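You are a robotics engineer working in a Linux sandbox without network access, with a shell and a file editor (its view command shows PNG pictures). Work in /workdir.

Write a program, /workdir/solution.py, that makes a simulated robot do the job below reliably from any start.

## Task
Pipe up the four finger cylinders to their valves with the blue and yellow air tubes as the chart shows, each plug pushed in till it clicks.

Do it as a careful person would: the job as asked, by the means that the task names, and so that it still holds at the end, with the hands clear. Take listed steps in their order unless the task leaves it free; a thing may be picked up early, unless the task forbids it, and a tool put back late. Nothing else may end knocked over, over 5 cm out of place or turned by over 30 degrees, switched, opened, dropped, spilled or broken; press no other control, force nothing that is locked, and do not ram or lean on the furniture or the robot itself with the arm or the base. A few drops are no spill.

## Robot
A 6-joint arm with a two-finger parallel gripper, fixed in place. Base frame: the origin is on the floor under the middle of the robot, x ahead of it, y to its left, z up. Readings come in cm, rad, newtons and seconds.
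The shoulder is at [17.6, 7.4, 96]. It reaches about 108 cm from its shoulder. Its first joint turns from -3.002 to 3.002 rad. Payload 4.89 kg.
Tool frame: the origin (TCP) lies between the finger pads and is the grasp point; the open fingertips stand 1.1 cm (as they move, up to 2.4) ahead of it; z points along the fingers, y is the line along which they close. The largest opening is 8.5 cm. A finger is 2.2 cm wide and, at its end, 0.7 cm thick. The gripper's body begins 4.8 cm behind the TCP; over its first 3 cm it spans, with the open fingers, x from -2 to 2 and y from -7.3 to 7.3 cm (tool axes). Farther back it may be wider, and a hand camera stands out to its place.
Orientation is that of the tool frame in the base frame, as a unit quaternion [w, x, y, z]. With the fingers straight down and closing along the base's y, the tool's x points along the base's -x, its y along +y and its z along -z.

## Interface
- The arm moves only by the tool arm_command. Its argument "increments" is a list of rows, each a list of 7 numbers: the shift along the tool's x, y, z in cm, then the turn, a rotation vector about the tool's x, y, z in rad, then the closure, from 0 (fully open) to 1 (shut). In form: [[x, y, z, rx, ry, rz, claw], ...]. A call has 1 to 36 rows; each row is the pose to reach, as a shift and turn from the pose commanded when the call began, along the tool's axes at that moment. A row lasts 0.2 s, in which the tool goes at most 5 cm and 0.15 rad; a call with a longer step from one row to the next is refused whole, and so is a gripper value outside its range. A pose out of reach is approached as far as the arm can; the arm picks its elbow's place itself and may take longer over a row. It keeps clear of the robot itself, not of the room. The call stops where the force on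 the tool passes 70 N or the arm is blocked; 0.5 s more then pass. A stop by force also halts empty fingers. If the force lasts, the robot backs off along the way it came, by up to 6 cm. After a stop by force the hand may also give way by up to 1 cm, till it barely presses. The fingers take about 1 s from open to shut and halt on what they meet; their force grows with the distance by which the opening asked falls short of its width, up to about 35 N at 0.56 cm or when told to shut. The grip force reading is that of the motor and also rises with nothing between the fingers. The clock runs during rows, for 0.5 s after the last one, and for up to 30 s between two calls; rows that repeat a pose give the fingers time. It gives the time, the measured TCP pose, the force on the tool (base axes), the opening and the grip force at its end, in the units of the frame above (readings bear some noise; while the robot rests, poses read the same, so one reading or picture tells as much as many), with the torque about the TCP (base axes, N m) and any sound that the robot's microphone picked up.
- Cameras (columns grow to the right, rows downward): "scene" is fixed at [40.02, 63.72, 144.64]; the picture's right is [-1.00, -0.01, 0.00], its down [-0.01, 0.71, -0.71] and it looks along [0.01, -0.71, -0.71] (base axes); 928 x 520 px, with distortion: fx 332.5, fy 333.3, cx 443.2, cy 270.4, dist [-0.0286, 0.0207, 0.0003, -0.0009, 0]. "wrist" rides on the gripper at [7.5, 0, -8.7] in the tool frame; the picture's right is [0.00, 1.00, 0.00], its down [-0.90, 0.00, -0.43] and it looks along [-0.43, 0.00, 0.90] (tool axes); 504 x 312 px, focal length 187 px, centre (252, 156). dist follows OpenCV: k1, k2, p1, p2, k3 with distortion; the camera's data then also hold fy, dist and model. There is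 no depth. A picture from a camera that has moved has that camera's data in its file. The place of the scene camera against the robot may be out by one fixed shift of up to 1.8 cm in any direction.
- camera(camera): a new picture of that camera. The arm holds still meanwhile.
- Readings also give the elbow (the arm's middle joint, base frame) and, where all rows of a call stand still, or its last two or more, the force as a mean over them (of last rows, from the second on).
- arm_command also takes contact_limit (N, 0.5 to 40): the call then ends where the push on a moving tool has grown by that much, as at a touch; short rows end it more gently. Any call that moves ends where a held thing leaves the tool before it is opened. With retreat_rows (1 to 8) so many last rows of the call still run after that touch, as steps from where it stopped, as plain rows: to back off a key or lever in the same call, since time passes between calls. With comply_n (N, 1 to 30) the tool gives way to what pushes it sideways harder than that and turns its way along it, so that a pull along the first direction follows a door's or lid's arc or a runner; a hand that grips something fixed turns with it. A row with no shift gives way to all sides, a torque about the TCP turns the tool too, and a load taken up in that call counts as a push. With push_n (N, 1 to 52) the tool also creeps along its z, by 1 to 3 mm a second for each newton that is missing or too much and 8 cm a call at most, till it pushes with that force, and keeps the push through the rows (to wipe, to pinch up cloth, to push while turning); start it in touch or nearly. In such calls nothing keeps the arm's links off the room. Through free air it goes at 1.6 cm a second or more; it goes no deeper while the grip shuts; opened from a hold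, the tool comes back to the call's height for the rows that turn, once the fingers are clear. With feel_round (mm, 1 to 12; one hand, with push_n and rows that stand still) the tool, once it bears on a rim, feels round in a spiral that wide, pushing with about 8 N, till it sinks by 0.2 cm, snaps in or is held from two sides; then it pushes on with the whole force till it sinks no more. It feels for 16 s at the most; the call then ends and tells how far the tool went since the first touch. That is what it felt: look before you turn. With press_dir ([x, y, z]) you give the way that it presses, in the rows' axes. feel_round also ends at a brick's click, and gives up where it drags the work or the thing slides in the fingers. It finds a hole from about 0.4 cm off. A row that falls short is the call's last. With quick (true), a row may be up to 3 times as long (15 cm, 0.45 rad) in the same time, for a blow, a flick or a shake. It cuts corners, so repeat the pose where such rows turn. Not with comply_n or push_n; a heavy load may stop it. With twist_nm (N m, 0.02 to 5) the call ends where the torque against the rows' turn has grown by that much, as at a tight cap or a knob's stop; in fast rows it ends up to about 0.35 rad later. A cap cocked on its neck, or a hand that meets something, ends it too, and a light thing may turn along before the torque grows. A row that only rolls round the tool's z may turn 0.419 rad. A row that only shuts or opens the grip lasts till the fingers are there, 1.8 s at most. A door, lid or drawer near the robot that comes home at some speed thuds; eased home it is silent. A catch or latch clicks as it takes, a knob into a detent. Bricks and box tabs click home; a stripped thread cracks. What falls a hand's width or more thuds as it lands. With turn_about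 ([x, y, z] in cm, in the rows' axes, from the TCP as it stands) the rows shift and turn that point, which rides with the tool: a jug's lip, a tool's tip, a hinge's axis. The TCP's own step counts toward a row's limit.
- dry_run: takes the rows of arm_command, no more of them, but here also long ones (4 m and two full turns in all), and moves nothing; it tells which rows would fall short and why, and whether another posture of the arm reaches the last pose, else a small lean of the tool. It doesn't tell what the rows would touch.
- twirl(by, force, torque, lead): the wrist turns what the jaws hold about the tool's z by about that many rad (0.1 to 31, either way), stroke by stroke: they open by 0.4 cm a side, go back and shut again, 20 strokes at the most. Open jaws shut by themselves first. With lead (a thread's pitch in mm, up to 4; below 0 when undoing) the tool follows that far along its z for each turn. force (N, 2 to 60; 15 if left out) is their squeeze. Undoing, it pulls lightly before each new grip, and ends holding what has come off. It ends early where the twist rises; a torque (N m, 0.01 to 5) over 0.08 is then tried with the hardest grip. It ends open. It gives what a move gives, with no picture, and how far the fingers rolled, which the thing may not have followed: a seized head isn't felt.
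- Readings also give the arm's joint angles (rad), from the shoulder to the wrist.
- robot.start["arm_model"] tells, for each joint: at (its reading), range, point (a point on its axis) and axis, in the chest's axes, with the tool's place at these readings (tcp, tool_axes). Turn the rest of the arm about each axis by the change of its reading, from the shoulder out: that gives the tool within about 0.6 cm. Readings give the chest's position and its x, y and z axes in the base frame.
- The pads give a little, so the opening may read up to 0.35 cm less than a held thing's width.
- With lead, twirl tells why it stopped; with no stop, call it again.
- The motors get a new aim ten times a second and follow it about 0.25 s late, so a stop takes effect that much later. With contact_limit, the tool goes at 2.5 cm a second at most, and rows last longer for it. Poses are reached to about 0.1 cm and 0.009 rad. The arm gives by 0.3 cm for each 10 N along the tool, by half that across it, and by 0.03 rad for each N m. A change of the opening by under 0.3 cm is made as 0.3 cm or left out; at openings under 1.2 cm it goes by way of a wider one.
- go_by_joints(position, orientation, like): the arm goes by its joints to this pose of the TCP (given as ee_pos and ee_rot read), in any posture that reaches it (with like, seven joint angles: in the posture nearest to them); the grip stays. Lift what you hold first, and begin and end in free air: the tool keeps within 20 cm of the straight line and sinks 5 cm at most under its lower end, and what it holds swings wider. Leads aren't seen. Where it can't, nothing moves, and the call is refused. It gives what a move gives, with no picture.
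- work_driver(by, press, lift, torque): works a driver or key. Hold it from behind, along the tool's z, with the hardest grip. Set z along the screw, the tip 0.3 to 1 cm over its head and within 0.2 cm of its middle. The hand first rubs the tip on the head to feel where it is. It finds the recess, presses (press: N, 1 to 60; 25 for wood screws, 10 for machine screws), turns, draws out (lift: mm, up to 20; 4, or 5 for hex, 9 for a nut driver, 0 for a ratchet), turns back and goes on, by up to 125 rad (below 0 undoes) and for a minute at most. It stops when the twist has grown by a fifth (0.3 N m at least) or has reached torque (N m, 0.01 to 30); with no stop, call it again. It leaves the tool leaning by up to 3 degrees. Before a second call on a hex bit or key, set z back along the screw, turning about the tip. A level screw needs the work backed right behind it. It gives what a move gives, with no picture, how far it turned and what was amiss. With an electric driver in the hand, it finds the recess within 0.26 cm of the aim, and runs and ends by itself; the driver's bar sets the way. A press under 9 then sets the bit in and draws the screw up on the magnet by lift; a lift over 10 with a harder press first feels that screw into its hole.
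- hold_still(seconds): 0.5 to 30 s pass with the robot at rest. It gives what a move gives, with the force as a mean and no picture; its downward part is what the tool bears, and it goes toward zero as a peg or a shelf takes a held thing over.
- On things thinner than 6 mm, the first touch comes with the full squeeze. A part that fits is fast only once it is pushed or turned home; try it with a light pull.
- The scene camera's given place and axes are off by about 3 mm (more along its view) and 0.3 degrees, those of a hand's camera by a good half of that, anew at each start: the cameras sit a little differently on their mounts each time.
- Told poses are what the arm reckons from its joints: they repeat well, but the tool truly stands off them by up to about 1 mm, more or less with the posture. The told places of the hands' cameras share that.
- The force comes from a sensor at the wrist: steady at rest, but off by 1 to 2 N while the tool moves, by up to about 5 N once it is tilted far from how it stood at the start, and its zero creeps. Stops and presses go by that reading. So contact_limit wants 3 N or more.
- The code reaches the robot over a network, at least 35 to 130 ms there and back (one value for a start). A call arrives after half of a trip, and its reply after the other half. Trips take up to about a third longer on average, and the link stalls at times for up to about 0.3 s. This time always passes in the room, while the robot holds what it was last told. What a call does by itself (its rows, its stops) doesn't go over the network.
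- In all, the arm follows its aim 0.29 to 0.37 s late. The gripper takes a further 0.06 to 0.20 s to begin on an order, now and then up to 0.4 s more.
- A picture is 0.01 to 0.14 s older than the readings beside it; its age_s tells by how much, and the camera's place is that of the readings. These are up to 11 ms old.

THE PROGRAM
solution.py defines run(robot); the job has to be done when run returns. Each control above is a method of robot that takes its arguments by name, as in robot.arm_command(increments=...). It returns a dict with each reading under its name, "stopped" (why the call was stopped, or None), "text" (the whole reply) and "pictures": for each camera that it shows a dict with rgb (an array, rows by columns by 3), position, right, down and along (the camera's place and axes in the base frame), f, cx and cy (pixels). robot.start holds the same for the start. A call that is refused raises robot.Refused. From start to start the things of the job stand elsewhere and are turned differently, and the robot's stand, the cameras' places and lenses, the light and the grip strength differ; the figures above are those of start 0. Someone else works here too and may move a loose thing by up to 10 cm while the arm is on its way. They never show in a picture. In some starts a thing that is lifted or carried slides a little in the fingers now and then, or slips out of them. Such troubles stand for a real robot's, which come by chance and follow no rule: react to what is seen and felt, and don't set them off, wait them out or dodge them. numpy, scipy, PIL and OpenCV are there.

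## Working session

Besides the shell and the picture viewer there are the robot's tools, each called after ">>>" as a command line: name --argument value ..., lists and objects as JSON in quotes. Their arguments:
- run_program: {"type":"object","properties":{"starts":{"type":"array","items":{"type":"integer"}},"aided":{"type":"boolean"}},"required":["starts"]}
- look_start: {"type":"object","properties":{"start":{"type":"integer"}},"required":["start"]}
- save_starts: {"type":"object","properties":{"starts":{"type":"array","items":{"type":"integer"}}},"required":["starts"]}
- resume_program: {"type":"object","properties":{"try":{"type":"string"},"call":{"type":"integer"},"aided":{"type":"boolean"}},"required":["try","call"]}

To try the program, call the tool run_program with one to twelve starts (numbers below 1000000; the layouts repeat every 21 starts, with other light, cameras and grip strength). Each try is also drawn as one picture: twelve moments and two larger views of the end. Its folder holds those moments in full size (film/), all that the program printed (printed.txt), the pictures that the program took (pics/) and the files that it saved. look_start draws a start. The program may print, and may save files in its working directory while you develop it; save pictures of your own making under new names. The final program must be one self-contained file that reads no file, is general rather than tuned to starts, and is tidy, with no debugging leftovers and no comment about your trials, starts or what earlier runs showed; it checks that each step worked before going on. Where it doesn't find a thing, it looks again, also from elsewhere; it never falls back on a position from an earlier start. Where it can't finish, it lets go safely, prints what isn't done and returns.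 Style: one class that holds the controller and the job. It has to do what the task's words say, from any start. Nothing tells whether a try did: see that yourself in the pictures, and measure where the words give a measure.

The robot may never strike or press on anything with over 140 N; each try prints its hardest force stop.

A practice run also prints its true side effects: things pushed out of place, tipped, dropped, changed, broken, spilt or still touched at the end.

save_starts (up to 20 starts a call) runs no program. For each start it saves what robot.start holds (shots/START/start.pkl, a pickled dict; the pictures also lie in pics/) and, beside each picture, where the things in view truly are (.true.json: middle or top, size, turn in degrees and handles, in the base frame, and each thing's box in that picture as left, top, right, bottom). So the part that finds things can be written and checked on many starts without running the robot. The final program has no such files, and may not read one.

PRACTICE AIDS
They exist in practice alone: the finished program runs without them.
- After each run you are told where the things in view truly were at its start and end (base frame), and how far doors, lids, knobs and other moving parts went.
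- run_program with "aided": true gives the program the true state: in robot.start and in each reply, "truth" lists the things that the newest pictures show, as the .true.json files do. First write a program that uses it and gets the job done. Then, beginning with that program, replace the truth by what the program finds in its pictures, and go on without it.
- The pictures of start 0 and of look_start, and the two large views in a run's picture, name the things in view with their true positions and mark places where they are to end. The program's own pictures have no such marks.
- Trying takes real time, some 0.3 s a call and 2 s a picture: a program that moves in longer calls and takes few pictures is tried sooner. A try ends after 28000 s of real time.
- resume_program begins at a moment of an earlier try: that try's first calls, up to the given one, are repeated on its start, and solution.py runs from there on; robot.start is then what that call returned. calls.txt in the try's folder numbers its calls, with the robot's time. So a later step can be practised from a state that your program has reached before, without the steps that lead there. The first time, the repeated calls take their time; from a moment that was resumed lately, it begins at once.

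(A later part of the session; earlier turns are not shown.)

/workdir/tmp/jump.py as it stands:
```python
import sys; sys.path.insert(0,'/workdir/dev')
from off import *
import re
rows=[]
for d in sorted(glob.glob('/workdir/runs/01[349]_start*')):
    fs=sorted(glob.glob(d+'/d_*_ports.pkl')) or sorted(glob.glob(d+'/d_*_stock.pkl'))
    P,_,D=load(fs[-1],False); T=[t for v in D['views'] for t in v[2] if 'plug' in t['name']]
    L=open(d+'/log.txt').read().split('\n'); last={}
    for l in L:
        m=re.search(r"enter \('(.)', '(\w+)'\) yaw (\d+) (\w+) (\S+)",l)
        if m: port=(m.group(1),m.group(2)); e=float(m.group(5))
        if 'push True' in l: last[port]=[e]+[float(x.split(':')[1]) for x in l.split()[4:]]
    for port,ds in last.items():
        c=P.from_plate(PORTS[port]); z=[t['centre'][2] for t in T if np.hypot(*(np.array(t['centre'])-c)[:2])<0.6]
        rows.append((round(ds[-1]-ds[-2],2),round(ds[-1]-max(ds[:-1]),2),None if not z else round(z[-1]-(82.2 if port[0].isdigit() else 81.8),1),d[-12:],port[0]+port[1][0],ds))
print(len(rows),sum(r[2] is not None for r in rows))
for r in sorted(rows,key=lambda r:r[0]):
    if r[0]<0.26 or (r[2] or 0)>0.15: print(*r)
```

>>> run_program --starts '[114,108,20,120,107,34,41,31,28,27,105,109]' --aided true

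```text
start 114: the program ran to its end; ended at 2682 s after 1048 calls; force stops 0; side effects: none; picture: runs/020_start114/film.png
truly, at the start (base frame, cm): blue air tube middle [59.4, 29.0, 74.3]; blue tube plug middle [55.0, 18.8, 74.7], turned -12.0 degrees; blue tube plug middle [59.1, 17.9, 74.7], turned -12.0 degrees; blue air tube middle [72.1, 31.1, 74.3]; blue tube plug middle [72.5, 20.7, 74.7], turned 15.0 degrees; blue tube plug middle [75.5, 20.2, 74.7], turned 12.0 degrees; blue air tube middle [63.8, -38.7, 74.4]; blue tube plug middle [61.9, -27.9, 74.7], turned 2.0 degrees; blue tube plug middle [65.6, -27.7, 74.7], turned -1.0 degrees; blue air tube middle [77.5, -39.5, 74.3]; blue tube plug middle [80.6, -28.9, 74.7], turned -27.0 degrees; blue tube plug middle [84.4, -30.8, 74.7], turned -27.0 degrees; yellow air tube middle [62.2, 29.3, 74.7]; yellow tube plug middle [61.8, 18.8, 74.8], turned -101.0 degrees; yellow tube plug middle [66.0, 19.2, 74.7], turned -155.0 degrees; yellow air tube middle [81.6, 30.3, 74.3]
truly, at the end (base frame, cm): blue air tube middle [64.8, -3.5, 83.4]; blue tube plug middle [72.7, -0.9, 81.8], turned 15.0 degrees; blue tube plug middle [60.3, 4.5, 82.2], turned 178.0 degrees; blue air tube middle [58.1, 8.0, 77.7]; blue tube plug middle [60.3, -1.8, 82.2], turned -146.0 degrees; blue tube plug middle [63.3, 22.0, 74.7], turned 37.0 degrees; blue air tube middle [68.3, -13.3, 82.6]; blue tube plug middle [60.3, -14.6, 82.2], turned 31.0 degrees; blue tube plug middle [72.7, -9.2, 81.8], turned 30.0 degrees; blue air tube middle [64.0, -15.6, 84.2]; blue tube plug middle [60.3, -8.2, 82.1], turned -1.0 degrees; blue tube plug middle [72.7, -17.5, 81.8], turned 44.0 degrees; yellow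 air tube middle [72.1, 3.0, 82.6]; yellow tube plug middle [79.9, -0.8, 81.8], turned -31.0 degrees; yellow tube plug middle [64.3, 4.6, 82.2], turned -1.0 degrees; yellow air tube middle [69.5, 6.0, 84.9]
filled 15 setbacks 10

start 108: the program ran to its end; ended at 2272 s after 828 calls; force stops 0; side effects: none; picture: runs/020_start108/film.png
truly, at the start (base frame, cm): blue air tube middle [58.5, 27.2, 74.3]; blue tube plug middle [59.0, 16.2, 74.7], turned 14.0 degrees; blue tube plug middle [63.1, 17.1, 74.7], turned 14.0 degrees; blue air tube middle [79.0, 32.7, 74.5]; blue tube plug middle [76.2, 22.7, 74.7], turned -17.0 degrees; blue tube plug middle [77.6, 21.5, 74.7], turned -34.0 degrees; blue air tube middle [66.7, -41.3, 74.3]; blue tube plug middle [67.2, -30.4, 74.7], turned -14.0 degrees; blue tube plug middle [71.3, -31.2, 74.7], turned -15.0 degrees; blue air tube middle [87.4, -40.0, 74.3]; blue tube plug middle [87.6, -28.9, 74.7], turned -12.0 degrees; blue tube plug middle [91.7, -29.8, 74.7], turned -12.0 degrees; yellow air tube middle [73.4, 33.2, 74.4]; yellow tube plug middle [66.3, 24.6, 74.7], turned -23.0 degrees; yellow tube plug middle [70.1, 22.8, 74.7], turned -30.0 degrees; yellow air tube middle [83.2, 32.1, 74.4]
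truly, at the end (base frame, cm): blue air tube middle [72.4, 3.0, 82.1]; blue tube plug middle [65.3, 4.6, 82.2], turned -179.0 degrees; blue tube plug middle [77.7, -0.8, 81.8], turned 150.0 degrees; blue air tube middle [73.8, -1.0, 89.6]; blue tube plug middle [65.3, -1.9, 82.2], turned -72.0 degrees; blue tube plug middle [77.7, 7.6, 81.8], turned -176.0 degrees; blue air tube middle [72.0, -12.5, 82.4]; blue tube plug middle [65.3, -14.6, 82.2], turned 0.0 degrees; blue tube plug middle [77.7, -9.3, 81.8], turned 15.0 degrees; blue air tube middle [69.0, -15.9, 84.2]; blue tube plug middle [65.3, -8.2, 82.2], turned 0.0 degrees; blue tube plug middle [77.7, -17.6, 81.8], turned 14.0 degrees; yellow air tube middle [76.1, -2.6, 83.6]; yellow tube plug middle [84.9, -0.8, 81.8], turned 29.0 degrees; yellow tube plug middle [69.3, 4.6, 82.2], turned 179.0 degrees; yellow air tube middle [76.1, 5.4, 87.0]
filled 16 setbacks 3

start 20: the program ran to its end; ended at 1781 s after 677 calls; force stops 0; side effects: none; picture: runs/020_start20/film.png
truly, at the start (base frame, cm): blue air tube middle [63.9, 19.8, 74.3]; blue tube plug middle [57.6, 10.2, 74.7], turned -23.0 degrees; blue tube plug middle [61.6, 9.6, 74.7], turned -30.0 degrees; blue air tube middle [74.6, 20.7, 74.4]; blue tube plug middle [75.8, 9.7, 74.7], turned 17.0 degrees; blue tube plug middle [79.7, 10.9, 74.7], turned 21.0 degrees; blue air tube middle [73.9, -53.6, 74.4]; blue tube plug middle [68.3, -44.0, 74.7], turned -44.0 degrees; blue tube plug middle [72.4, -42.6, 74.7], turned -69.0 degrees; blue air tube middle [83.4, -50.8, 74.3]; blue tube plug middle [84.4, -39.7, 74.7], turned -16.0 degrees; blue tube plug middle [88.4, -40.9, 74.7], turned -16.0 degrees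; yellow air tube middle [72.2, 22.6, 75.5]; yellow tube plug middle [68.6, 12.7, 74.7], turned -20.0 degrees; yellow tube plug middle [71.8, 11.6, 74.7], turned -5.0 degrees; yellow air tube middle [81.9, 25.0, 74.3]
truly, at the end (base frame, cm): blue air tube middle [70.0, -13.7, 83.5]; blue tube plug middle [77.7, -10.9, 81.8], turned 15.0 degrees; blue tube plug middle [65.3, -5.5, 82.2], turned -180.0 degrees; blue air tube middle [72.1, -6.7, 92.1]; blue tube plug middle [65.3, -11.8, 82.2], turned -89.0 degrees; blue tube plug middle [77.7, -2.4, 81.8], turned -60.0 degrees; blue air tube middle [73.6, -22.8, 82.8]; blue tube plug middle [65.3, -24.6, 82.3], turned 32.0 degrees; blue tube plug middle [77.7, -19.2, 81.8], turned -1.0 degrees; blue air tube middle [68.8, -25.9, 84.8]; blue tube plug middle [65.3, -18.2, 82.3], turned -1.0 degrees; blue tube plug middle [77.7, -27.6, 81.8], turned 45.0 degrees; yellow air tube middle [76.8, -11.6, 83.4]; yellow tube plug middle [84.9, -10.8, 81.8], turned 13.0 degrees; yellow tube plug middle [69.3, -5.4, 82.2], turned -92.0 degrees; yellow air tube middle [74.8, -4.1, 85.8]
filled 16 setbacks 0

start 120: the program ran to its end; ended at 2060 s after 778 calls; force stops 0; side effects: none; picture: runs/020_start120/film.png
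truly, at the start (base frame, cm): blue air tube middle [44.4, 37.0, 74.3]; blue tube plug middle [44.2, 26.0, 74.7], turned 10.0 degrees; blue tube plug middle [48.3, 26.7, 74.7], turned 10.0 degrees; blue air tube middle [60.2, 38.7, 74.4]; blue tube plug middle [60.7, 28.3, 74.7], turned -71.0 degrees; blue tube plug middle [65.0, 28.1, 74.7], turned 19.0 degrees; blue air tube middle [49.7, -39.9, 74.5]; blue tube plug middle [52.0, -29.6, 74.7], turned -17.0 degrees; blue tube plug middle [56.2, -30.3, 74.7], turned 8.0 degrees; blue air tube middle [78.6, -33.6, 74.3]; blue tube plug middle [74.6, -23.3, 74.7], turned 10.0 degrees; blue tube plug middle [78.8, -22.6, 74.7], turned 10.0 degrees; yellow air tube middle [54.8, 37.0, 74.4]; yellow tube plug middle [52.4, 25.4, 74.7], turned 8.0 degrees; yellow tube plug middle [56.5, 27.0, 74.7], turned -10.0 degrees; yellow air tube middle [68.9, 38.4, 74.3]
truly, at the end (base frame, cm): blue air tube middle [55.7, 10.4, 85.4]; blue tube plug middle [50.3, 3.2, 82.2], turned 163.0 degrees; blue tube plug middle [62.7, 12.6, 81.8], turned 165.0 degrees; blue air tube middle [57.9, 7.0, 82.4]; blue tube plug middle [50.3, 9.6, 82.2], turned 165.0 degrees; blue tube plug middle [62.7, 4.2, 81.8], turned 150.0 degrees; blue air tube middle [57.6, -7.8, 82.1]; blue tube plug middle [50.3, -9.6, 82.2], turned 13.0 degrees; blue tube plug middle [62.7, -4.2, 81.8], turned 30.0 degrees; blue air tube middle [53.9, -10.8, 84.5]; blue tube plug middle [50.3, -3.2, 82.3], turned -30.0 degrees; blue tube plug middle [62.7, -12.6, 81.8], turned 15.0 degrees; yellow air tube middle [66.0, 9.5, 83.9]; yellow tube plug middle [54.3, 9.6, 82.2], turned 178.0 degrees; yellow tube plug middle [69.9, 4.2, 81.8], turned 58.0 degrees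; yellow air tube middle [60.1, 10.3, 85.5]
filled 16 setbacks 2

start 107: the program ran to its end; ended at 2479 s after 940 calls; force stops 0; side effects: none; picture: runs/020_start107/film.png
truly, at the start (base frame, cm): blue air tube middle [52.1, 29.3, 74.3]; blue tube plug middle [49.9, 18.5, 74.7], turned 0.0 degrees; blue tube plug middle [54.1, 18.4, 74.7], turned 0.0 degrees; blue air tube middle [68.7, 29.0, 74.3]; blue tube plug middle [67.1, 18.1, 74.7], turned 3.0 degrees; blue tube plug middle [71.3, 18.2, 74.7], turned 3.0 degrees; blue air tube middle [60.6, -42.3, 74.3]; blue tube plug middle [58.7, -31.3, 74.7], turned -1.0 degrees; blue tube plug middle [62.9, -31.4, 74.7], turned -1.0 degrees; blue air tube middle [75.8, -44.0, 74.4]; blue tube plug middle [77.8, -34.0, 74.7], turned -118.0 degrees; blue tube plug middle [81.4, -33.9, 74.7], turned -18.0 degrees; yellow air tube middle [62.3, 33.0, 74.3]; yellow tube plug middle [55.6, 24.3, 74.7], turned -27.0 degrees; yellow tube plug middle [59.3, 22.4, 74.7], turned -27.0 degrees; yellow air tube middle [86.3, 31.7, 74.3]
truly, at the end (base frame, cm): blue air tube middle [59.9, -3.8, 83.7]; blue tube plug middle [67.7, -0.9, 81.8], turned 14.0 degrees; blue tube plug middle [55.3, 4.5, 82.2], turned -180.0 degrees; blue air tube middle [56.6, 5.7, 82.5]; blue tube plug middle [55.3, -1.8, 82.2], turned -140.0 degrees; blue tube plug middle [67.7, 7.6, 81.8], turned 119.0 degrees; blue air tube middle [63.4, -14.3, 83.7]; blue tube plug middle [55.3, -14.6, 82.2], turned 14.0 degrees; blue tube plug middle [67.7, -9.2, 81.8], turned 16.0 degrees; blue air tube middle [58.9, -16.2, 85.0]; blue tube plug middle [55.3, -8.2, 82.2], turned 1.0 degrees; blue tube plug middle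 [67.7, -17.6, 81.8], turned 46.0 degrees; yellow air tube middle [66.0, -3.0, 85.0]; yellow tube plug middle [74.9, -0.8, 81.8], turned 14.0 degrees; yellow tube plug middle [59.3, 4.6, 82.2], turned 179.0 degrees; yellow air tube middle [64.7, 5.7, 85.4]
filled 16 setbacks 6

start 34: the program ran to its end; ended at 2146 s after 829 calls; force stops 0; side effects: none; picture: runs/020_start34/film.png
truly, at the start (base frame, cm): blue air tube middle [56.6, 28.2, 74.3]; blue tube plug middle [54.4, 17.4, 74.7], turned -1.0 degrees; blue tube plug middle [58.6, 17.3, 74.7], turned -1.0 degrees; blue air tube middle [72.8, 27.9, 74.4]; blue tube plug middle [72.4, 17.0, 74.7], turned 9.0 degrees; blue tube plug middle [76.3, 17.3, 74.7], turned 10.0 degrees; blue air tube middle [66.2, -50.0, 74.3]; blue tube plug middle [61.3, -40.2, 74.7], turned 19.0 degrees; blue tube plug middle [63.9, -39.3, 74.7], turned 22.0 degrees; blue air tube middle [85.7, -48.9, 74.3]; blue tube plug middle [83.3, -38.1, 74.7], turned 2.0 degrees; blue tube plug middle [87.5, -38.0, 74.7], turned 2.0 degrees; yellow air tube middle [67.5, 28.6, 74.4]; yellow tube plug middle [64.1, 17.7, 74.7], turned -8.0 degrees; yellow tube plug middle [67.1, 18.1, 74.7], turned -105.0 degrees; yellow air tube middle [84.5, 23.6, 74.3]
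truly, at the end (base frame, cm): blue air tube middle [68.5, -3.5, 91.6]; blue tube plug middle [72.7, 2.6, 81.8], turned 123.0 degrees; blue tube plug middle [60.3, -6.8, 82.2], turned -179.0 degrees; blue air tube middle [66.9, -2.0, 82.3]; blue tube plug middle [60.3, -0.4, 82.2], turned 166.0 degrees; blue tube plug middle [72.7, -5.8, 81.8], turned 151.0 degrees; blue air tube middle [68.0, -18.9, 83.5]; blue tube plug middle [72.7, -14.2, 81.8], turned -146.0 degrees; blue tube plug middle [60.3, -19.6, 82.2], turned -119.0 degrees; blue air tube middle [67.6, -17.2, 91.5]; blue tube plug middle [72.7, -22.6, 81.8], turned 178.0 degrees; blue tube plug middle [60.3, -13.2, 82.2], turned 2.0 degrees; yellow air tube middle [70.9, -8.2, 85.8]; yellow tube plug middle [79.9, -5.8, 81.8], turned 15.0 degrees; yellow tube plug middle [64.3, -0.4, 82.2], turned -177.0 degrees; yellow air tube middle [70.4, 0.5, 85.5]
filled 16 setbacks 2

start 41: the program ran to its end; ended at 1831 s after 676 calls; force stops 0; side effects: none; picture: runs/020_start41/film.png
truly, at the start (base frame, cm): blue air tube middle [63.9, 19.8, 74.3]; blue tube plug middle [57.6, 10.2, 74.7], turned -23.0 degrees; blue tube plug middle [61.6, 9.6, 74.7], turned -30.0 degrees; blue air tube middle [74.6, 20.7, 74.4]; blue tube plug middle [75.8, 9.7, 74.7], turned 17.0 degrees; blue tube plug middle [79.7, 10.9, 74.7], turned 21.0 degrees; blue air tube middle [73.9, -53.6, 74.4]; blue tube plug middle [68.3, -44.0, 74.7], turned -44.0 degrees; blue tube plug middle [72.4, -42.6, 74.7], turned -69.0 degrees; blue air tube middle [83.4, -50.8, 74.3]; blue tube plug middle [84.4, -39.7, 74.7], turned -16.0 degrees; blue tube plug middle [88.4, -40.9, 74.7], turned -16.0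 degrees; yellow air tube middle [72.2, 22.6, 75.5]; yellow tube plug middle [68.6, 12.7, 74.7], turned -20.0 degrees; yellow tube plug middle [71.8, 11.6, 74.7], turned -5.0 degrees; yellow air tube middle [81.9, 25.0, 74.3]
truly, at the end (base frame, cm): blue air tube middle [70.0, -13.6, 83.8]; blue tube plug middle [77.7, -10.9, 81.8], turned 15.0 degrees; blue tube plug middle [65.3, -5.5, 82.2], turned -180.0 degrees; blue air tube middle [72.1, -6.4, 92.1]; blue tube plug middle [65.3, -11.8, 82.2], turned -62.0 degrees; blue tube plug middle [77.7, -2.4, 81.8], turned -60.0 degrees; blue air tube middle [73.4, -22.9, 82.8]; blue tube plug middle [65.3, -24.6, 82.2], turned 15.0 degrees; blue tube plug middle [77.7, -19.2, 81.9], turned 0.0 degrees; blue air tube middle [69.2, -25.3, 84.0]; blue tube plug middle [65.3, -18.2, 82.2], turned 5.0 degrees; blue tube plug middle [77.7, -27.6, 81.8], turned 15.0 degrees; yellow air tube middle [76.6, -11.5, 83.0]; yellow tube plug middle [84.9, -10.8, 81.8], turned 13.0 degrees; yellow tube plug middle [69.3, -5.4, 82.2], turned -91.0 degrees; yellow air tube middle [75.0, -4.1, 85.4]
filled 16 setbacks 0

start 31: the program ran to its end; ended at 1747 s after 650 calls; force stops 0; side effects: none; picture: runs/020_start31/film.png
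truly, at the start (base frame, cm): blue air tube middle [54.2, 30.3, 74.3]; blue tube plug middle [51.9, 19.5, 74.7], turned -1.0 degrees; blue tube plug middle [56.1, 19.4, 74.7], turned -1.0 degrees; blue air tube middle [74.9, 34.9, 74.3]; blue tube plug middle [69.0, 25.5, 74.7], turned -21.0 degrees; blue tube plug middle [72.9, 24.0, 74.7], turned -21.0 degrees; blue air tube middle [65.9, -39.0, 74.3]; blue tube plug middle [63.4, -28.2, 74.7], turned 2.0 degrees; blue tube plug middle [67.6, -28.1, 74.7], turned 2.0 degrees; blue air tube middle [86.0, -42.0, 74.3]; blue tube plug middle [82.6, -31.5, 74.7], turned 7.0 degrees; blue tube plug middle [86.7, -31.0, 74.7], turned 7.0 degrees; yellow air tube middle [62.6, 27.8, 74.3]; yellow tube plug middle [63.4, 16.8, 74.7], turned 15.0 degrees; yellow tube plug middle [67.5, 17.9, 74.7], turned 15.0 degrees; yellow air tube middle [85.9, 33.4, 74.3]
truly, at the end (base frame, cm): blue air tube middle [64.8, -3.5, 83.5]; blue tube plug middle [72.7, -0.9, 81.9], turned 16.0 degrees; blue tube plug middle [60.3, 4.5, 82.2], turned 179.0 degrees; blue air tube middle [63.9, 6.3, 85.1]; blue tube plug middle [60.3, -1.8, 82.3], turned -102.0 degrees; blue tube plug middle [72.7, 7.6, 81.8], turned 164.0 degrees; blue air tube middle [67.2, -12.5, 82.1]; blue tube plug middle [60.3, -14.7, 82.2], turned -1.0 degrees; blue tube plug middle [72.7, -9.2, 81.8], turned 32.0 degrees; blue air tube middle [65.6, -15.2, 84.8]; blue tube plug middle [60.3, -8.2, 82.2], turned 14.0 degrees; blue tube plug middle [72.7, -17.6, 81.8], turned 45.0 degrees; yellow air tube middle [73.1, 2.5, 83.3]; yellow tube plug middle [64.3, 4.6, 82.2], turned -164.0 degrees; yellow tube plug middle [79.9, -0.8, 81.8], turned 150.0 degrees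; yellow air tube middle [69.4, 5.7, 85.1]
filled 16 setbacks 0

start 28: the program ran to its end; ended at 1917 s after 681 calls; force stops 0; side effects: none; picture: runs/020_start28/film.png
truly, at the start (base frame, cm): blue air tube middle [63.7, 23.8, 74.3]; blue tube plug middle [64.8, 12.8, 74.7], turned 17.0 degrees; blue tube plug middle [68.8, 14.0, 74.7], turned 17.0 degrees; blue air tube middle [84.7, 22.4, 74.3]; blue tube plug middle [82.2, 11.7, 74.7], turned -2.0 degrees; blue tube plug middle [86.4, 11.5, 74.7], turned -2.0 degrees; blue air tube middle [74.9, -43.4, 74.3]; blue tube plug middle [73.3, -32.4, 74.7], turned -3.0 degrees; blue tube plug middle [77.5, -32.6, 74.7], turned -3.0 degrees; blue air tube middle [93.0, -44.6, 74.3]; blue tube plug middle [93.3, -33.5, 74.7], turned -12.0 degrees; blue tube plug middle [97.4, -34.5, 74.7], turned -12.0 degrees; yellow air tube middle [78.7, 24.8, 74.3]; yellow tube plug middle [74.4, 14.6, 74.7], turned -12.0 degrees; yellow tube plug middle [78.5, 13.8, 74.7], turned -12.0 degrees; yellow air tube middle [94.8, 27.1, 74.3]
truly, at the end (base frame, cm): blue air tube middle [74.0, 0.8, 84.5]; blue tube plug middle [70.3, -6.8, 82.2], turned 179.0 degrees; blue tube plug middle [82.7, 2.6, 81.8], turned 166.0 degrees; blue air tube middle [78.0, -0.1, 82.3]; blue tube plug middle [70.3, -0.4, 82.2], turned 166.0 degrees; blue tube plug middle [82.7, -5.8, 81.8], turned 150.0 degrees; blue air tube middle [79.1, -21.3, 84.3]; blue tube plug middle [70.3, -19.6, 82.2], turned -1.0 degrees; blue tube plug middle [82.7, -14.2, 81.9], turned 151.0 degrees; blue air tube middle [76.4, -19.3, 86.1]; blue tube plug middle [82.8, -22.6, 81.8], turned -177.0 degrees; blue tube plug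 middle [70.3, -13.2, 82.2], turned 180.0 degrees; yellow air tube middle [82.8, -2.5, 82.5]; yellow tube plug middle [74.3, -0.4, 82.2], turned -179.0 degrees; yellow tube plug middle [89.9, -5.8, 81.8], turned 165.0 degrees; yellow air tube middle [80.0, 0.5, 85.2]
filled 16 setbacks 0

start 27: the program ran to its end; ended at 1826 s after 685 calls; force stops 0; side effects: none; picture: runs/020_start27/film.png
truly, at the start (base frame, cm): blue air tube middle [50.9, 20.4, 74.3]; blue tube plug middle [47.5, 9.9, 74.7], turned -7.0 degrees; blue tube plug middle [51.7, 9.4, 74.7], turned -7.0 degrees; blue air tube middle [72.6, 20.5, 74.3]; blue tube plug middle [66.4, 11.4, 74.7], turned -24.0 degrees; blue tube plug middle [70.3, 9.7, 74.7], turned -23.0 degrees; blue air tube middle [59.1, -50.8, 74.3]; blue tube plug middle [57.9, -39.8, 74.7], turned -5.0 degrees; blue tube plug middle [62.1, -40.2, 74.7], turned -5.0 degrees; blue air tube middle [86.7, -52.0, 74.3]; blue tube plug middle [79.9, -43.3, 74.7], turned 28.0 degrees; blue tube plug middle [83.6, -41.4, 74.7], turned 28.0 degrees; yellow air tube middle [59.0, 23.6, 74.3]; yellow tube plug middle [56.6, 12.8, 74.7], turned -2.0 degrees; yellow tube plug middle [60.8, 12.6, 74.7], turned -2.0 degrees; yellow air tube middle [80.6, 18.3, 74.3]
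truly, at the end (base frame, cm): blue air tube middle [59.9, -13.5, 83.5]; blue tube plug middle [67.7, -10.9, 81.8], turned 15.0 degrees; blue tube plug middle [55.3, -5.5, 82.2], turned 178.0 degrees; blue air tube middle [61.3, -4.9, 91.5]; blue tube plug middle [55.3, -11.8, 82.3], turned -179.0 degrees; blue tube plug middle [67.7, -2.4, 81.8], turned -32.0 degrees; blue air tube middle [63.0, -23.7, 82.4]; blue tube plug middle [55.3, -24.6, 82.2], turned 0.0 degrees; blue tube plug middle [67.7, -19.2, 81.8], turned 30.0 degrees; blue air tube middle [62.0, -22.5, 92.0]; blue tube plug middle [67.7, -27.6, 81.8], turned 151.0 degrees; blue tube plug middle [55.3, -18.2, 82.3], turned 0.0 degrees; yellow air tube middle [67.9, -7.6, 82.9]; yellow tube plug middle [59.3, -5.4, 82.2], turned 180.0 degrees; yellow tube plug middle [74.9, -10.8, 81.8], turned 150.0 degrees; yellow air tube middle [64.8, -4.0, 86.0]
filled 16 setbacks 0

start 105: the program ran to its end; ended at 2433 s after 874 calls; force stops 0; side effects: none; picture: runs/020_start105/film.png
truly, at the start (base frame, cm): blue air tube middle [63.2, 22.2, 74.3]; blue tube plug middle [62.9, 11.1, 74.7], turned 10.0 degrees; blue tube plug middle [67.1, 11.8, 74.7], turned 10.0 degrees; blue air tube middle [83.4, 20.9, 74.6]; blue tube plug middle [82.6, 9.2, 74.7], turned -3.0 degrees; blue tube plug middle [88.4, 11.5, 74.7], turned 17.0 degrees; blue air tube middle [79.7, -51.6, 74.3]; blue tube plug middle [73.5, -42.5, 74.7], turned 23.0 degrees; blue tube plug middle [77.3, -40.8, 74.7], turned 23.0 degrees; blue air tube middle [99.9, -42.3, 74.3]; blue tube plug middle [102.6, -31.6, 74.7], turned -25.0 degrees; blue tube plug middle [106.4, -33.4, 74.7], turned -25.0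 degrees; yellow air tube middle [80.0, 18.7, 75.6]; yellow tube plug middle [73.8, 10.0, 74.7], turned 148.0 degrees; yellow tube plug middle [76.6, 8.4, 74.7], turned 165.0 degrees; yellow air tube middle [88.8, 24.2, 74.3]
truly, at the end (base frame, cm): blue air tube middle [76.9, -7.0, 82.3]; blue tube plug middle [70.3, -5.4, 82.2], turned -179.0 degrees; blue tube plug middle [82.7, -10.8, 81.8], turned 150.0 degrees; blue air tube middle [75.3, -4.4, 88.1]; blue tube plug middle [70.3, -11.8, 82.2], turned 1.0 degrees; blue tube plug middle [82.7, -2.4, 81.8], turned -52.0 degrees; blue air tube middle [73.0, -17.9, 83.9]; blue tube plug middle [70.3, -24.6, 82.3], turned 1.0 degrees; blue tube plug middle [82.7, -19.2, 81.8], turned -70.0 degrees; blue air tube middle [78.3, -19.6, 84.8]; blue tube plug middle [70.3, -18.2, 82.2], turned -166.0 degrees; blue tube plug middle [82.7, -27.5, 81.8], turned 103.0 degrees; yellow air tube middle [84.2, -9.6, 90.5]; yellow tube plug middle [89.9, -2.4, 81.8], turned 45.0 degrees; yellow tube plug middle [74.3, -11.8, 82.2], turned -166.0 degrees; yellow air tube middle [82.4, -12.4, 87.5]
filled 16 setbacks 1

start 109: the program ran to its end; ended at 1816 s after 689 calls; force stops 0; side effects: none; picture: runs/020_start109/film.png
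truly, at the start (base frame, cm): blue air tube middle [49.3, 27.0, 74.2]; blue tube plug middle [53.0, 16.6, 74.7], turned 19.0 degrees; blue tube plug middle [56.7, 18.8, 74.7], turned 36.0 degrees; blue air tube middle [76.4, 29.6, 74.4]; blue tube plug middle [71.6, 19.6, 74.7], turned -24.0 degrees; blue tube plug middle [75.8, 18.7, 74.7], turned -15.0 degrees; blue air tube middle [61.9, -50.4, 74.3]; blue tube plug middle [62.3, -39.3, 74.7], turned -13.0 degrees; blue tube plug middle [66.3, -40.2, 74.7], turned -12.0 degrees; blue air tube middle [86.5, -47.9, 74.3]; blue tube plug middle [85.0, -37.0, 74.7], turned -3.0 degrees; blue tube plug middle [89.2, -37.2, 74.7], turned -3.0 degrees; yellow air tube middle [73.6, 24.4, 74.3]; yellow tube plug middle [67.2, 15.7, 74.7], turned -21.0 degrees; yellow tube plug middle [70.8, 13.6, 74.7], turned -26.0 degrees; yellow air tube middle [85.6, 23.8, 74.3]
truly, at the end (base frame, cm): blue air tube middle [68.1, -0.1, 83.9]; blue tube plug middle [60.3, -0.4, 82.2], turned 165.0 degrees; blue tube plug middle [72.7, -5.8, 81.8], turned 151.0 degrees; blue air tube middle [66.5, -0.2, 91.4]; blue tube plug middle [60.3, -6.8, 82.2], turned -179.0 degrees; blue tube plug middle [72.7, 2.5, 81.8], turned -84.0 degrees; blue air tube middle [67.0, -16.9, 82.5]; blue tube plug middle [60.3, -19.7, 82.2], turned 0.0 degrees; blue tube plug middle [72.7, -14.2, 81.8], turned 30.0 degrees; blue air tube middle [68.7, -15.4, 91.0]; blue tube plug middle [72.7, -22.6, 81.8], turned 150.0 degrees; blue tube plug middle [60.3, -13.2, 82.2], turned 0.0 degrees; yellow air tube middle [73.1, -2.3, 83.3]; yellow tube plug middle [64.3, -0.4, 82.2], turned 179.0 degrees; yellow tube plug middle [79.9, -5.8, 81.8], turned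 122.0 degrees; yellow air tube middle [70.2, 0.7, 85.9]
filled 16 setbacks 0
```

```bash
cd /workdir; for s in 114 108 120 107 34 105; do echo == $s; grep -E "SWEEP|push False|enter.*False|SETBACK|pop|check_ports|END|pull_out" runs/020_start$s/log.txt | cut -c1-230; done; sed -i 's/01\[349\]_start/020_start/' tmp/jump.py; OMP_NUM_THREADS=1 python3 tmp/jump.py
```

```text
== 114
276 717s SWEEP ('2', 'blue') [ 0.81 -0.27  3.12] [0.2  0.88 0.43] yaw 30 | 4 [-1.6  1.9] [2.1 1. ] | 4 [-2.3 -1. ] [ 1.5 -1.9] | 4 [ 2.7 -2.2] [-0.5 -1.4] | 1 
319 820s SWEEP ('A', 'blue') [-0.04  0.13  3.15] [ 0.76 -0.35  0.54] yaw 300 | 4 [2.4 1.6] [ 1.  -1.4] | 4 [ 0.5 -2.6] [1.8 0.4] | 4 [-0.4  2.8] [-1.7 -0.2] | 4 [-2.3 -1.4] [-0.9  1.6]
326 851s SETBACK (('2', 'blue'), ('A', 'blue')) the hand met something on its way
350 893s SWEEP ('A', 'blue') [0.18 0.12 3.17] [ 0.77 -0.34  0.54] yaw 300 | 4 [2.4 1.7] [ 1.  -1.4] | 4 [ 0.5 -2.5] [1.8 0.5] | 4 [-0.4  2.9] [-1.7 -0.1] | 4 [-2.2 -1.3] [-0.9  1.7]
357 922s SETBACK (('2', 'blue'), ('A', 'blue')) the hand met something on its way
407 1024s SWEEP ('A', 'blue') [-0.07  0.14  3.18] [ 0.73 -0.39  0.56] yaw 300 | 4 [2.5 1.4] [ 0.9 -1.5] | 4 [-0.2  2.8] [-1.8 -0.1] | 4 [ 0.3 -2.7] [1.8 0.2] | 4 [-2.4 -1.2] [-0.8  1.7]
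414 1052s SETBACK (('2', 'blue'), ('A', 'blue')) the hand met something on its way
438 1094s SWEEP ('A', 'blue') [0.08 0.06 3.29] [ 0.77 -0.31  0.55] yaw 300 | 4 [2.3 1.7] [ 1.1 -1.4] | 4 [-0.5  2.8] [-1.7 -0.3] | 4 [ 0.6 -2.6] [1.8 0.5] | 4 [-2.2 -1.5] [-1.   1.6]
445 1121s SETBACK (('2', 'blue'), ('A', 'blue')) the hand met something on its way
495 1229s SWEEP ('A', 'blue') [-0.14  0.15  3.19] [ 0.77 -0.35  0.54] yaw 300 | 4 [2.4 1.5] [ 1.  -1.5] | 4 [ 0.4 -2.6] [1.8 0.4] | 4 [-0.4  2.8] [-1.7 -0.2] | 4 [-2.3 -1.4] [-0.9  1.6]
502 1259s SETBACK (('2', 'blue'), ('A', 'blue')) the hand met something on its way
526 1299s SWEEP ('A', 'blue') [0.16 0.08 3.3 ] [ 0.82 -0.3   0.49] yaw 300 | 4 [2.2 1.8] [ 1.1 -1.3] | 4 [-0.6  2.8] [-1.7 -0.3] | 4 [ 0.7 -2.6] [1.8 0.6] | 4 [-2.2 -1.5] [-1.   1.6]
533 1329s SETBACK (('2', 'blue'), ('A', 'blue')) the hand met something on its way
752 1930s SWEEP ('3', 'yellow') [-0.09 -0.85  0.41] [0.95 0.07 0.32] yaw 0 | 4 [1.3 2.1] [ 1.7 -2.7] | 4 [-1.6  1.9] [-1.3 -3. ] | 4 [ 1.7 -3. ] [1.4 1.3] | 4 [-1.3 -3.3] [-1.6  1. ]
920 2370s SWEEP ('A', 'blue') [0.1  0.16 3.36] [ 0.81 -0.32  0.5 ] yaw 300 | 4 [2.3 1.8] [ 1.1 -1.3] | 4 [ 0.6 -2.5] [1.8 0.6] | 4 [-0.5  2.9] [-1.7 -0.2] | 4 [-2.2 -1.4] [-1.   1.7]
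927 2399s SETBACK (('2', 'blue'), ('A', 'blue')) the hand met something on its way
952 2442s SWEEP ('A', 'blue') [0.1  0.1  3.39] [ 0.75 -0.33  0.57] yaw 300 | 4 [2.4 1.6] [ 1.  -1.4] | 4 [ 0.5 -2.6] [1.8 0.4] | 4 [-0.4  2.8] [-1.7 -0.2] | 4 [-2.3 -1.4] [-0.9  1.6]
959 2471s SETBACK (('2', 'blue'), ('A', 'blue')) the hand met something on its way
1009 2573s SWEEP ('A', 'blue') [0.08 0.02 3.39] [ 0.81 -0.3   0.51] yaw 300 | 4 [2.2 1.7] [ 1.1 -1.4] | 4 [-0.6  2.7] [-1.7 -0.4] | 4 [ 0.6 -2.6] [1.8 0.4] | 4 [-2.2 -1.6] [-1.   1.5]
1016 2605s SETBACK (('2', 'blue'), ('A', 'blue')) the hand met something on its way
1041 2651s SWEEP ('A', 'blue') [0.04 0.15 3.44] [ 0.77 -0.34  0.54] yaw 300 | 4 [2.4 1.6] [ 1.  -1.4] | 4 [ 0.5 -2.6] [1.8 0.4] | 4 [-0.4  2.8] [-1.7 -0.2] | 4 [-2.2 -1.4] [-0.9  1.7]
1048 2682s SETBACK (('2', 'blue'), ('A', 'blue')) the hand met something on its way
1048 2682s END filled 15 setbacks 10 real 2372s cpu 243s
== 108
74 167s SETBACK (('1', 'yellow'), ('B', 'yellow')) the plug is no longer where it was seen
95 213s SETBACK (('1', 'yellow'), ('B', 'yellow')) the plug is no longer where it was seen
309 807s enter ('A', 'yellow') yaw 270 False 0.06 f:0.06 [0.1  0.11]
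318 833s enter ('A', 'yellow') yaw 270 False 0.20 f:0.20 [ 0.07 -0.19]
326 863s SETBACK (('2', 'yellow'), ('A', 'yellow')) the plug did not snap home
487 1313s SWEEP ('A', 'blue') [-0.18  0.3   0.37] [0.89 0.42 0.17] yaw 240 | 4 [0.2 3. ] [ 2.1 -0.9] | 4 [-2.5  1.8] [-0.7 -2.1] | 4 [ 2.2 -1.2] [0.4 2.8] | 4 [-0.5 -2.4] [-2.4  1.5]
807 2229s SWEEP ('D', 'blue') [ 0.16 -0.19  1.75] [0.51 0.39 0.76] yaw 60 | 4 [ 2.7 -1.1] [0.5 1.8] | 4 [-0.1  2.5] [ 2.2 -0.4] | 4 [ 0.4 -2.9] [-1.9  0. ] | 4 [-2.4  0.7] [-0.2 -2.2]
828 2272s check_ports 16 16 [] 3
828 2272s END filled 16 setbacks 3 real 2101s cpu 217s
== 120
90 223s push False 0:1.49 0:1.49 3:1.46 -7:1.55 3:1.52 3:1.47 -7:1.54 -3:1.60
102 241s push False 0:1.56 0:1.56 3:1.52 -7:1.67
111 292s SETBACK (('1', 'yellow'), ('B', 'yellow')) the plug did not snap home
136 373s SETBACK (('1', 'yellow'), ('B', 'yellow')) the plug is no longer where it was seen
155 416s pull_out
348 936s SWEEP ('A', 'yellow') [0.19 0.04 1.2 ] [ 0.85 -0.49  0.22] yaw 285 | 4 [2.5 1.4] [ 0.5 -2.1] | 4 [-0.1  2.9] [-2.1 -0.6] | 4 [ 0.2 -2.6] [2.2 0.9] | 4 [-2.4 -1.1] [-0.4  2.4]
431 1156s SWEEP ('A', 'blue') [-0.01  0.04  3.27] [ 0.71 -0.03  0.7 ] yaw 300 | 4 [1.6 2.3] [ 1.5 -1. ] | 4 [ 1.4 -2.3] [1.5 1. ] | 4 [-1.4  2.4] [-1.5 -0.9] | 4 [-1.6 -2.2] [-1.4  1.1]
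744 1994s SWEEP ('D', 'blue') [ 0.23 -0.3   1.64] [0.52 0.43 0.74] yaw 60 | 4 [ 2.9 -1.1] [0.5 1.8] | 4 [-0.1  2.5] [ 2.3 -0.5] | 4 [-2.4  0.6] [ 0.  -2.4] | 4 [ 0.5 -3. ] [-1.9 -0.1]
778 2059s check_ports 16 16 [] 9
778 2059s END filled 16 setbacks 2 real 1894s cpu 165s
== 107
271 701s SWEEP ('2', 'blue') [ 0.99 -0.18  3.11] [0.22 0.89 0.4 ] yaw 30 | 4 [-2.3 -1. ] [ 1.6 -1.9] | 4 [ 2.8 -2.3] [-0.4 -1.5] | 1  | 1 
311 795s SWEEP ('A', 'blue') [0.26 0.57 3.86] [ 0.83 -0.34  0.44] yaw 300 | 4 [2.5 2.1] [ 1.2 -0.9] | 4 [ 0.6 -2.4] [2.  0.9] | 4 [-0.3  3.3] [-1.5  0.2] | 4 [-2.1 -1.3] [-0.8  2.1]
318 826s SETBACK (('2', 'blue'), ('A', 'blue')) the hand met something on its way
343 868s SWEEP ('A', 'blue') [0.17 0.7  3.16] [ 0.72 -0.42  0.54] yaw 300 | 4 [2.8 1.8] [ 1.1 -1. ] | 4 [ 0.3 -2.5] [2.1 0.7] | 4 [0.2 3.3] [-1.5  0.5] | 4 [-2.3 -1. ] [-0.4  2.2]
350 899s SETBACK (('2', 'blue'), ('A', 'blue')) the hand met something on its way
400 997s SWEEP ('A', 'blue') [0.13 0.67 3.05] [ 0.72 -0.39  0.58] yaw 300 | 4 [2.7 1.9] [ 1.1 -1. ] | 4 [ 0.4 -2.5] [2.1 0.7] | 4 [0.1 3.3] [-1.5  0.4] | 4 [-2.3 -1. ] [-0.5  2.2]
405 1016s SETBACK (('2', 'blue'), ('A', 'blue')) the hand met something on its way
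427 1069s pull_out
427 1069s pull_out
430 1081s SETBACK (('2', 'blue'), ('A', 'blue')) the tube can't be drawn away from the plate
451 1132s pull_out
451 1132s pull_out
454 1144s SETBACK (('2', 'blue'), ('A', 'blue')) the tube can't be drawn away from the plate
676 1787s SWEEP ('C', 'blue') [-0.58  0.57  3.16] [0.74 0.58 0.35] yaw 105 | 4 [ 2.4 -0.6] [0.1 2.3] | 4 [ 0.1 -2.5] [-2.3  0.5] | 4 [-0.7  3.4] [1.3 0.8] | 4 [-3.1  1.5] [-1.1 -1.1]
721 1921s SWEEP ('3', 'yellow') [ 0.07 -0.89  1.59] [0.93 0.13 0.34] yaw 0 | 4 [1.2 2.2] [ 1.8 -2.2] | 4 [-1.8  1.8] [-1.2 -2.6] | 4 [ 1.9 -3. ] [1.4 0.8] | 4 [-1.  -3.4] [-1.6  0.4]
877 2325s SWEEP ('A', 'blue') [0.2  0.71 3.61] [ 0.8  -0.41  0.44] yaw 300 | 4 [2.7 2. ] [ 1.2 -0.9] | 4 [ 0.4 -2.5] [2.1 0.8] | 4 [0.  3.4] [-1.5  0.4] | 4 [-2.2 -1.1] [-0.5  2.2]
884 2356s SETBACK (('2', 'blue'), ('A', 'blue')) the hand met something on its way
912 2422s SWEEP ('A', 'blue') [0.09 0.68 3.03] [ 0.71 -0.41  0.57] yaw 300 | 4 [2.8 1.8] [ 1.1 -1.1] | 4 [ 0.3 -2.5] [2.1 0.7] | 4 [0.2 3.3] [-1.5  0.4] | 4 [-2.3 -1. ] [-0.5  2.2]
940 2479s check_ports 16 16 [] 6
940 2479s END filled 16 setbacks 6 real 2263s cpu 223s
== 34
314 810s SWEEP ('A', 'blue') [0.32 0.45 2.79] [ 0.61 -0.38  0.69] yaw 300 | 4 [2.8 1.6] [ 1.  -1.2] | 4 [ 0.2 -2.5] [2.1 0.5] | 4 [0.2 3.2] [-1.5  0.4] | 4 [-2.3 -0.9] [-0.5  2.1]
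407 1061s push False 0:1.13 0:1.27
409 1063s   ! pop None F [-0.4  1.1  0.3] [ 8.  -6.4 10.8]
439 1116s check_ports 10 10 [] 9
465 1174s SETBACK (('4', 'blue'), ('C', 'blue')) the fingers met something beside the plug
500 1273s enter ('4', 'blue') yaw 15 False 1.29 f:1.29 [-0.66 -0.03]
508 1290s enter ('4', 'blue') yaw 15 False 1.30 f:1.30 [-0.31 -0.31]
517 1331s SETBACK (('4', 'blue'), ('C', 'blue')) the plug did not snap home
611 1577s SWEEP ('C', 'blue') [-0.47  0.45  4.37] [0.74 0.63 0.23] yaw 120 | 4 [ 2.4 -0.5] [0.1 2.2] | 4 [ 0.2 -2.5] [-2.2  0.3] | 4 [-0.8  3.2] [1.4 0.7] | 4 [-3.1  1.3] [-0.9 -1.2]
829 2146s check_ports 16 16 [] 9
829 2146s END filled 16 setbacks 2 real 1934s cpu 194s
== 105
638 1737s enter ('D', 'yellow') yaw 60 False 0.20 f:0.20 [0.01 0.12]
647 1753s enter ('D', 'yellow') yaw 60 False 0.18 f:0.18 [-0.02  0.18]
655 1782s SETBACK (('3', 'yellow'), ('D', 'yellow')) the plug did not snap home
720 1989s pull_out
745 2072s pull_out
874 2433s check_ports 16 16 [] 6
874 2433s END filled 16 setbacks 1 real 2203s cpu 187s
191 119
0.17 0.17 None /020_start41 4y [0.7, 0.83, 0.85, 1.1, 1.27]
0.19 0.19 0.0 020_start120 Bb [0.5, 1.19, 1.38]
0.21 0.21 0.0 020_start114 1y [0.83, 1.09, 1.3]
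0.24 0.24 0.0 /020_start28 Db [0.95, 1.03, 1.16, 1.4]
```

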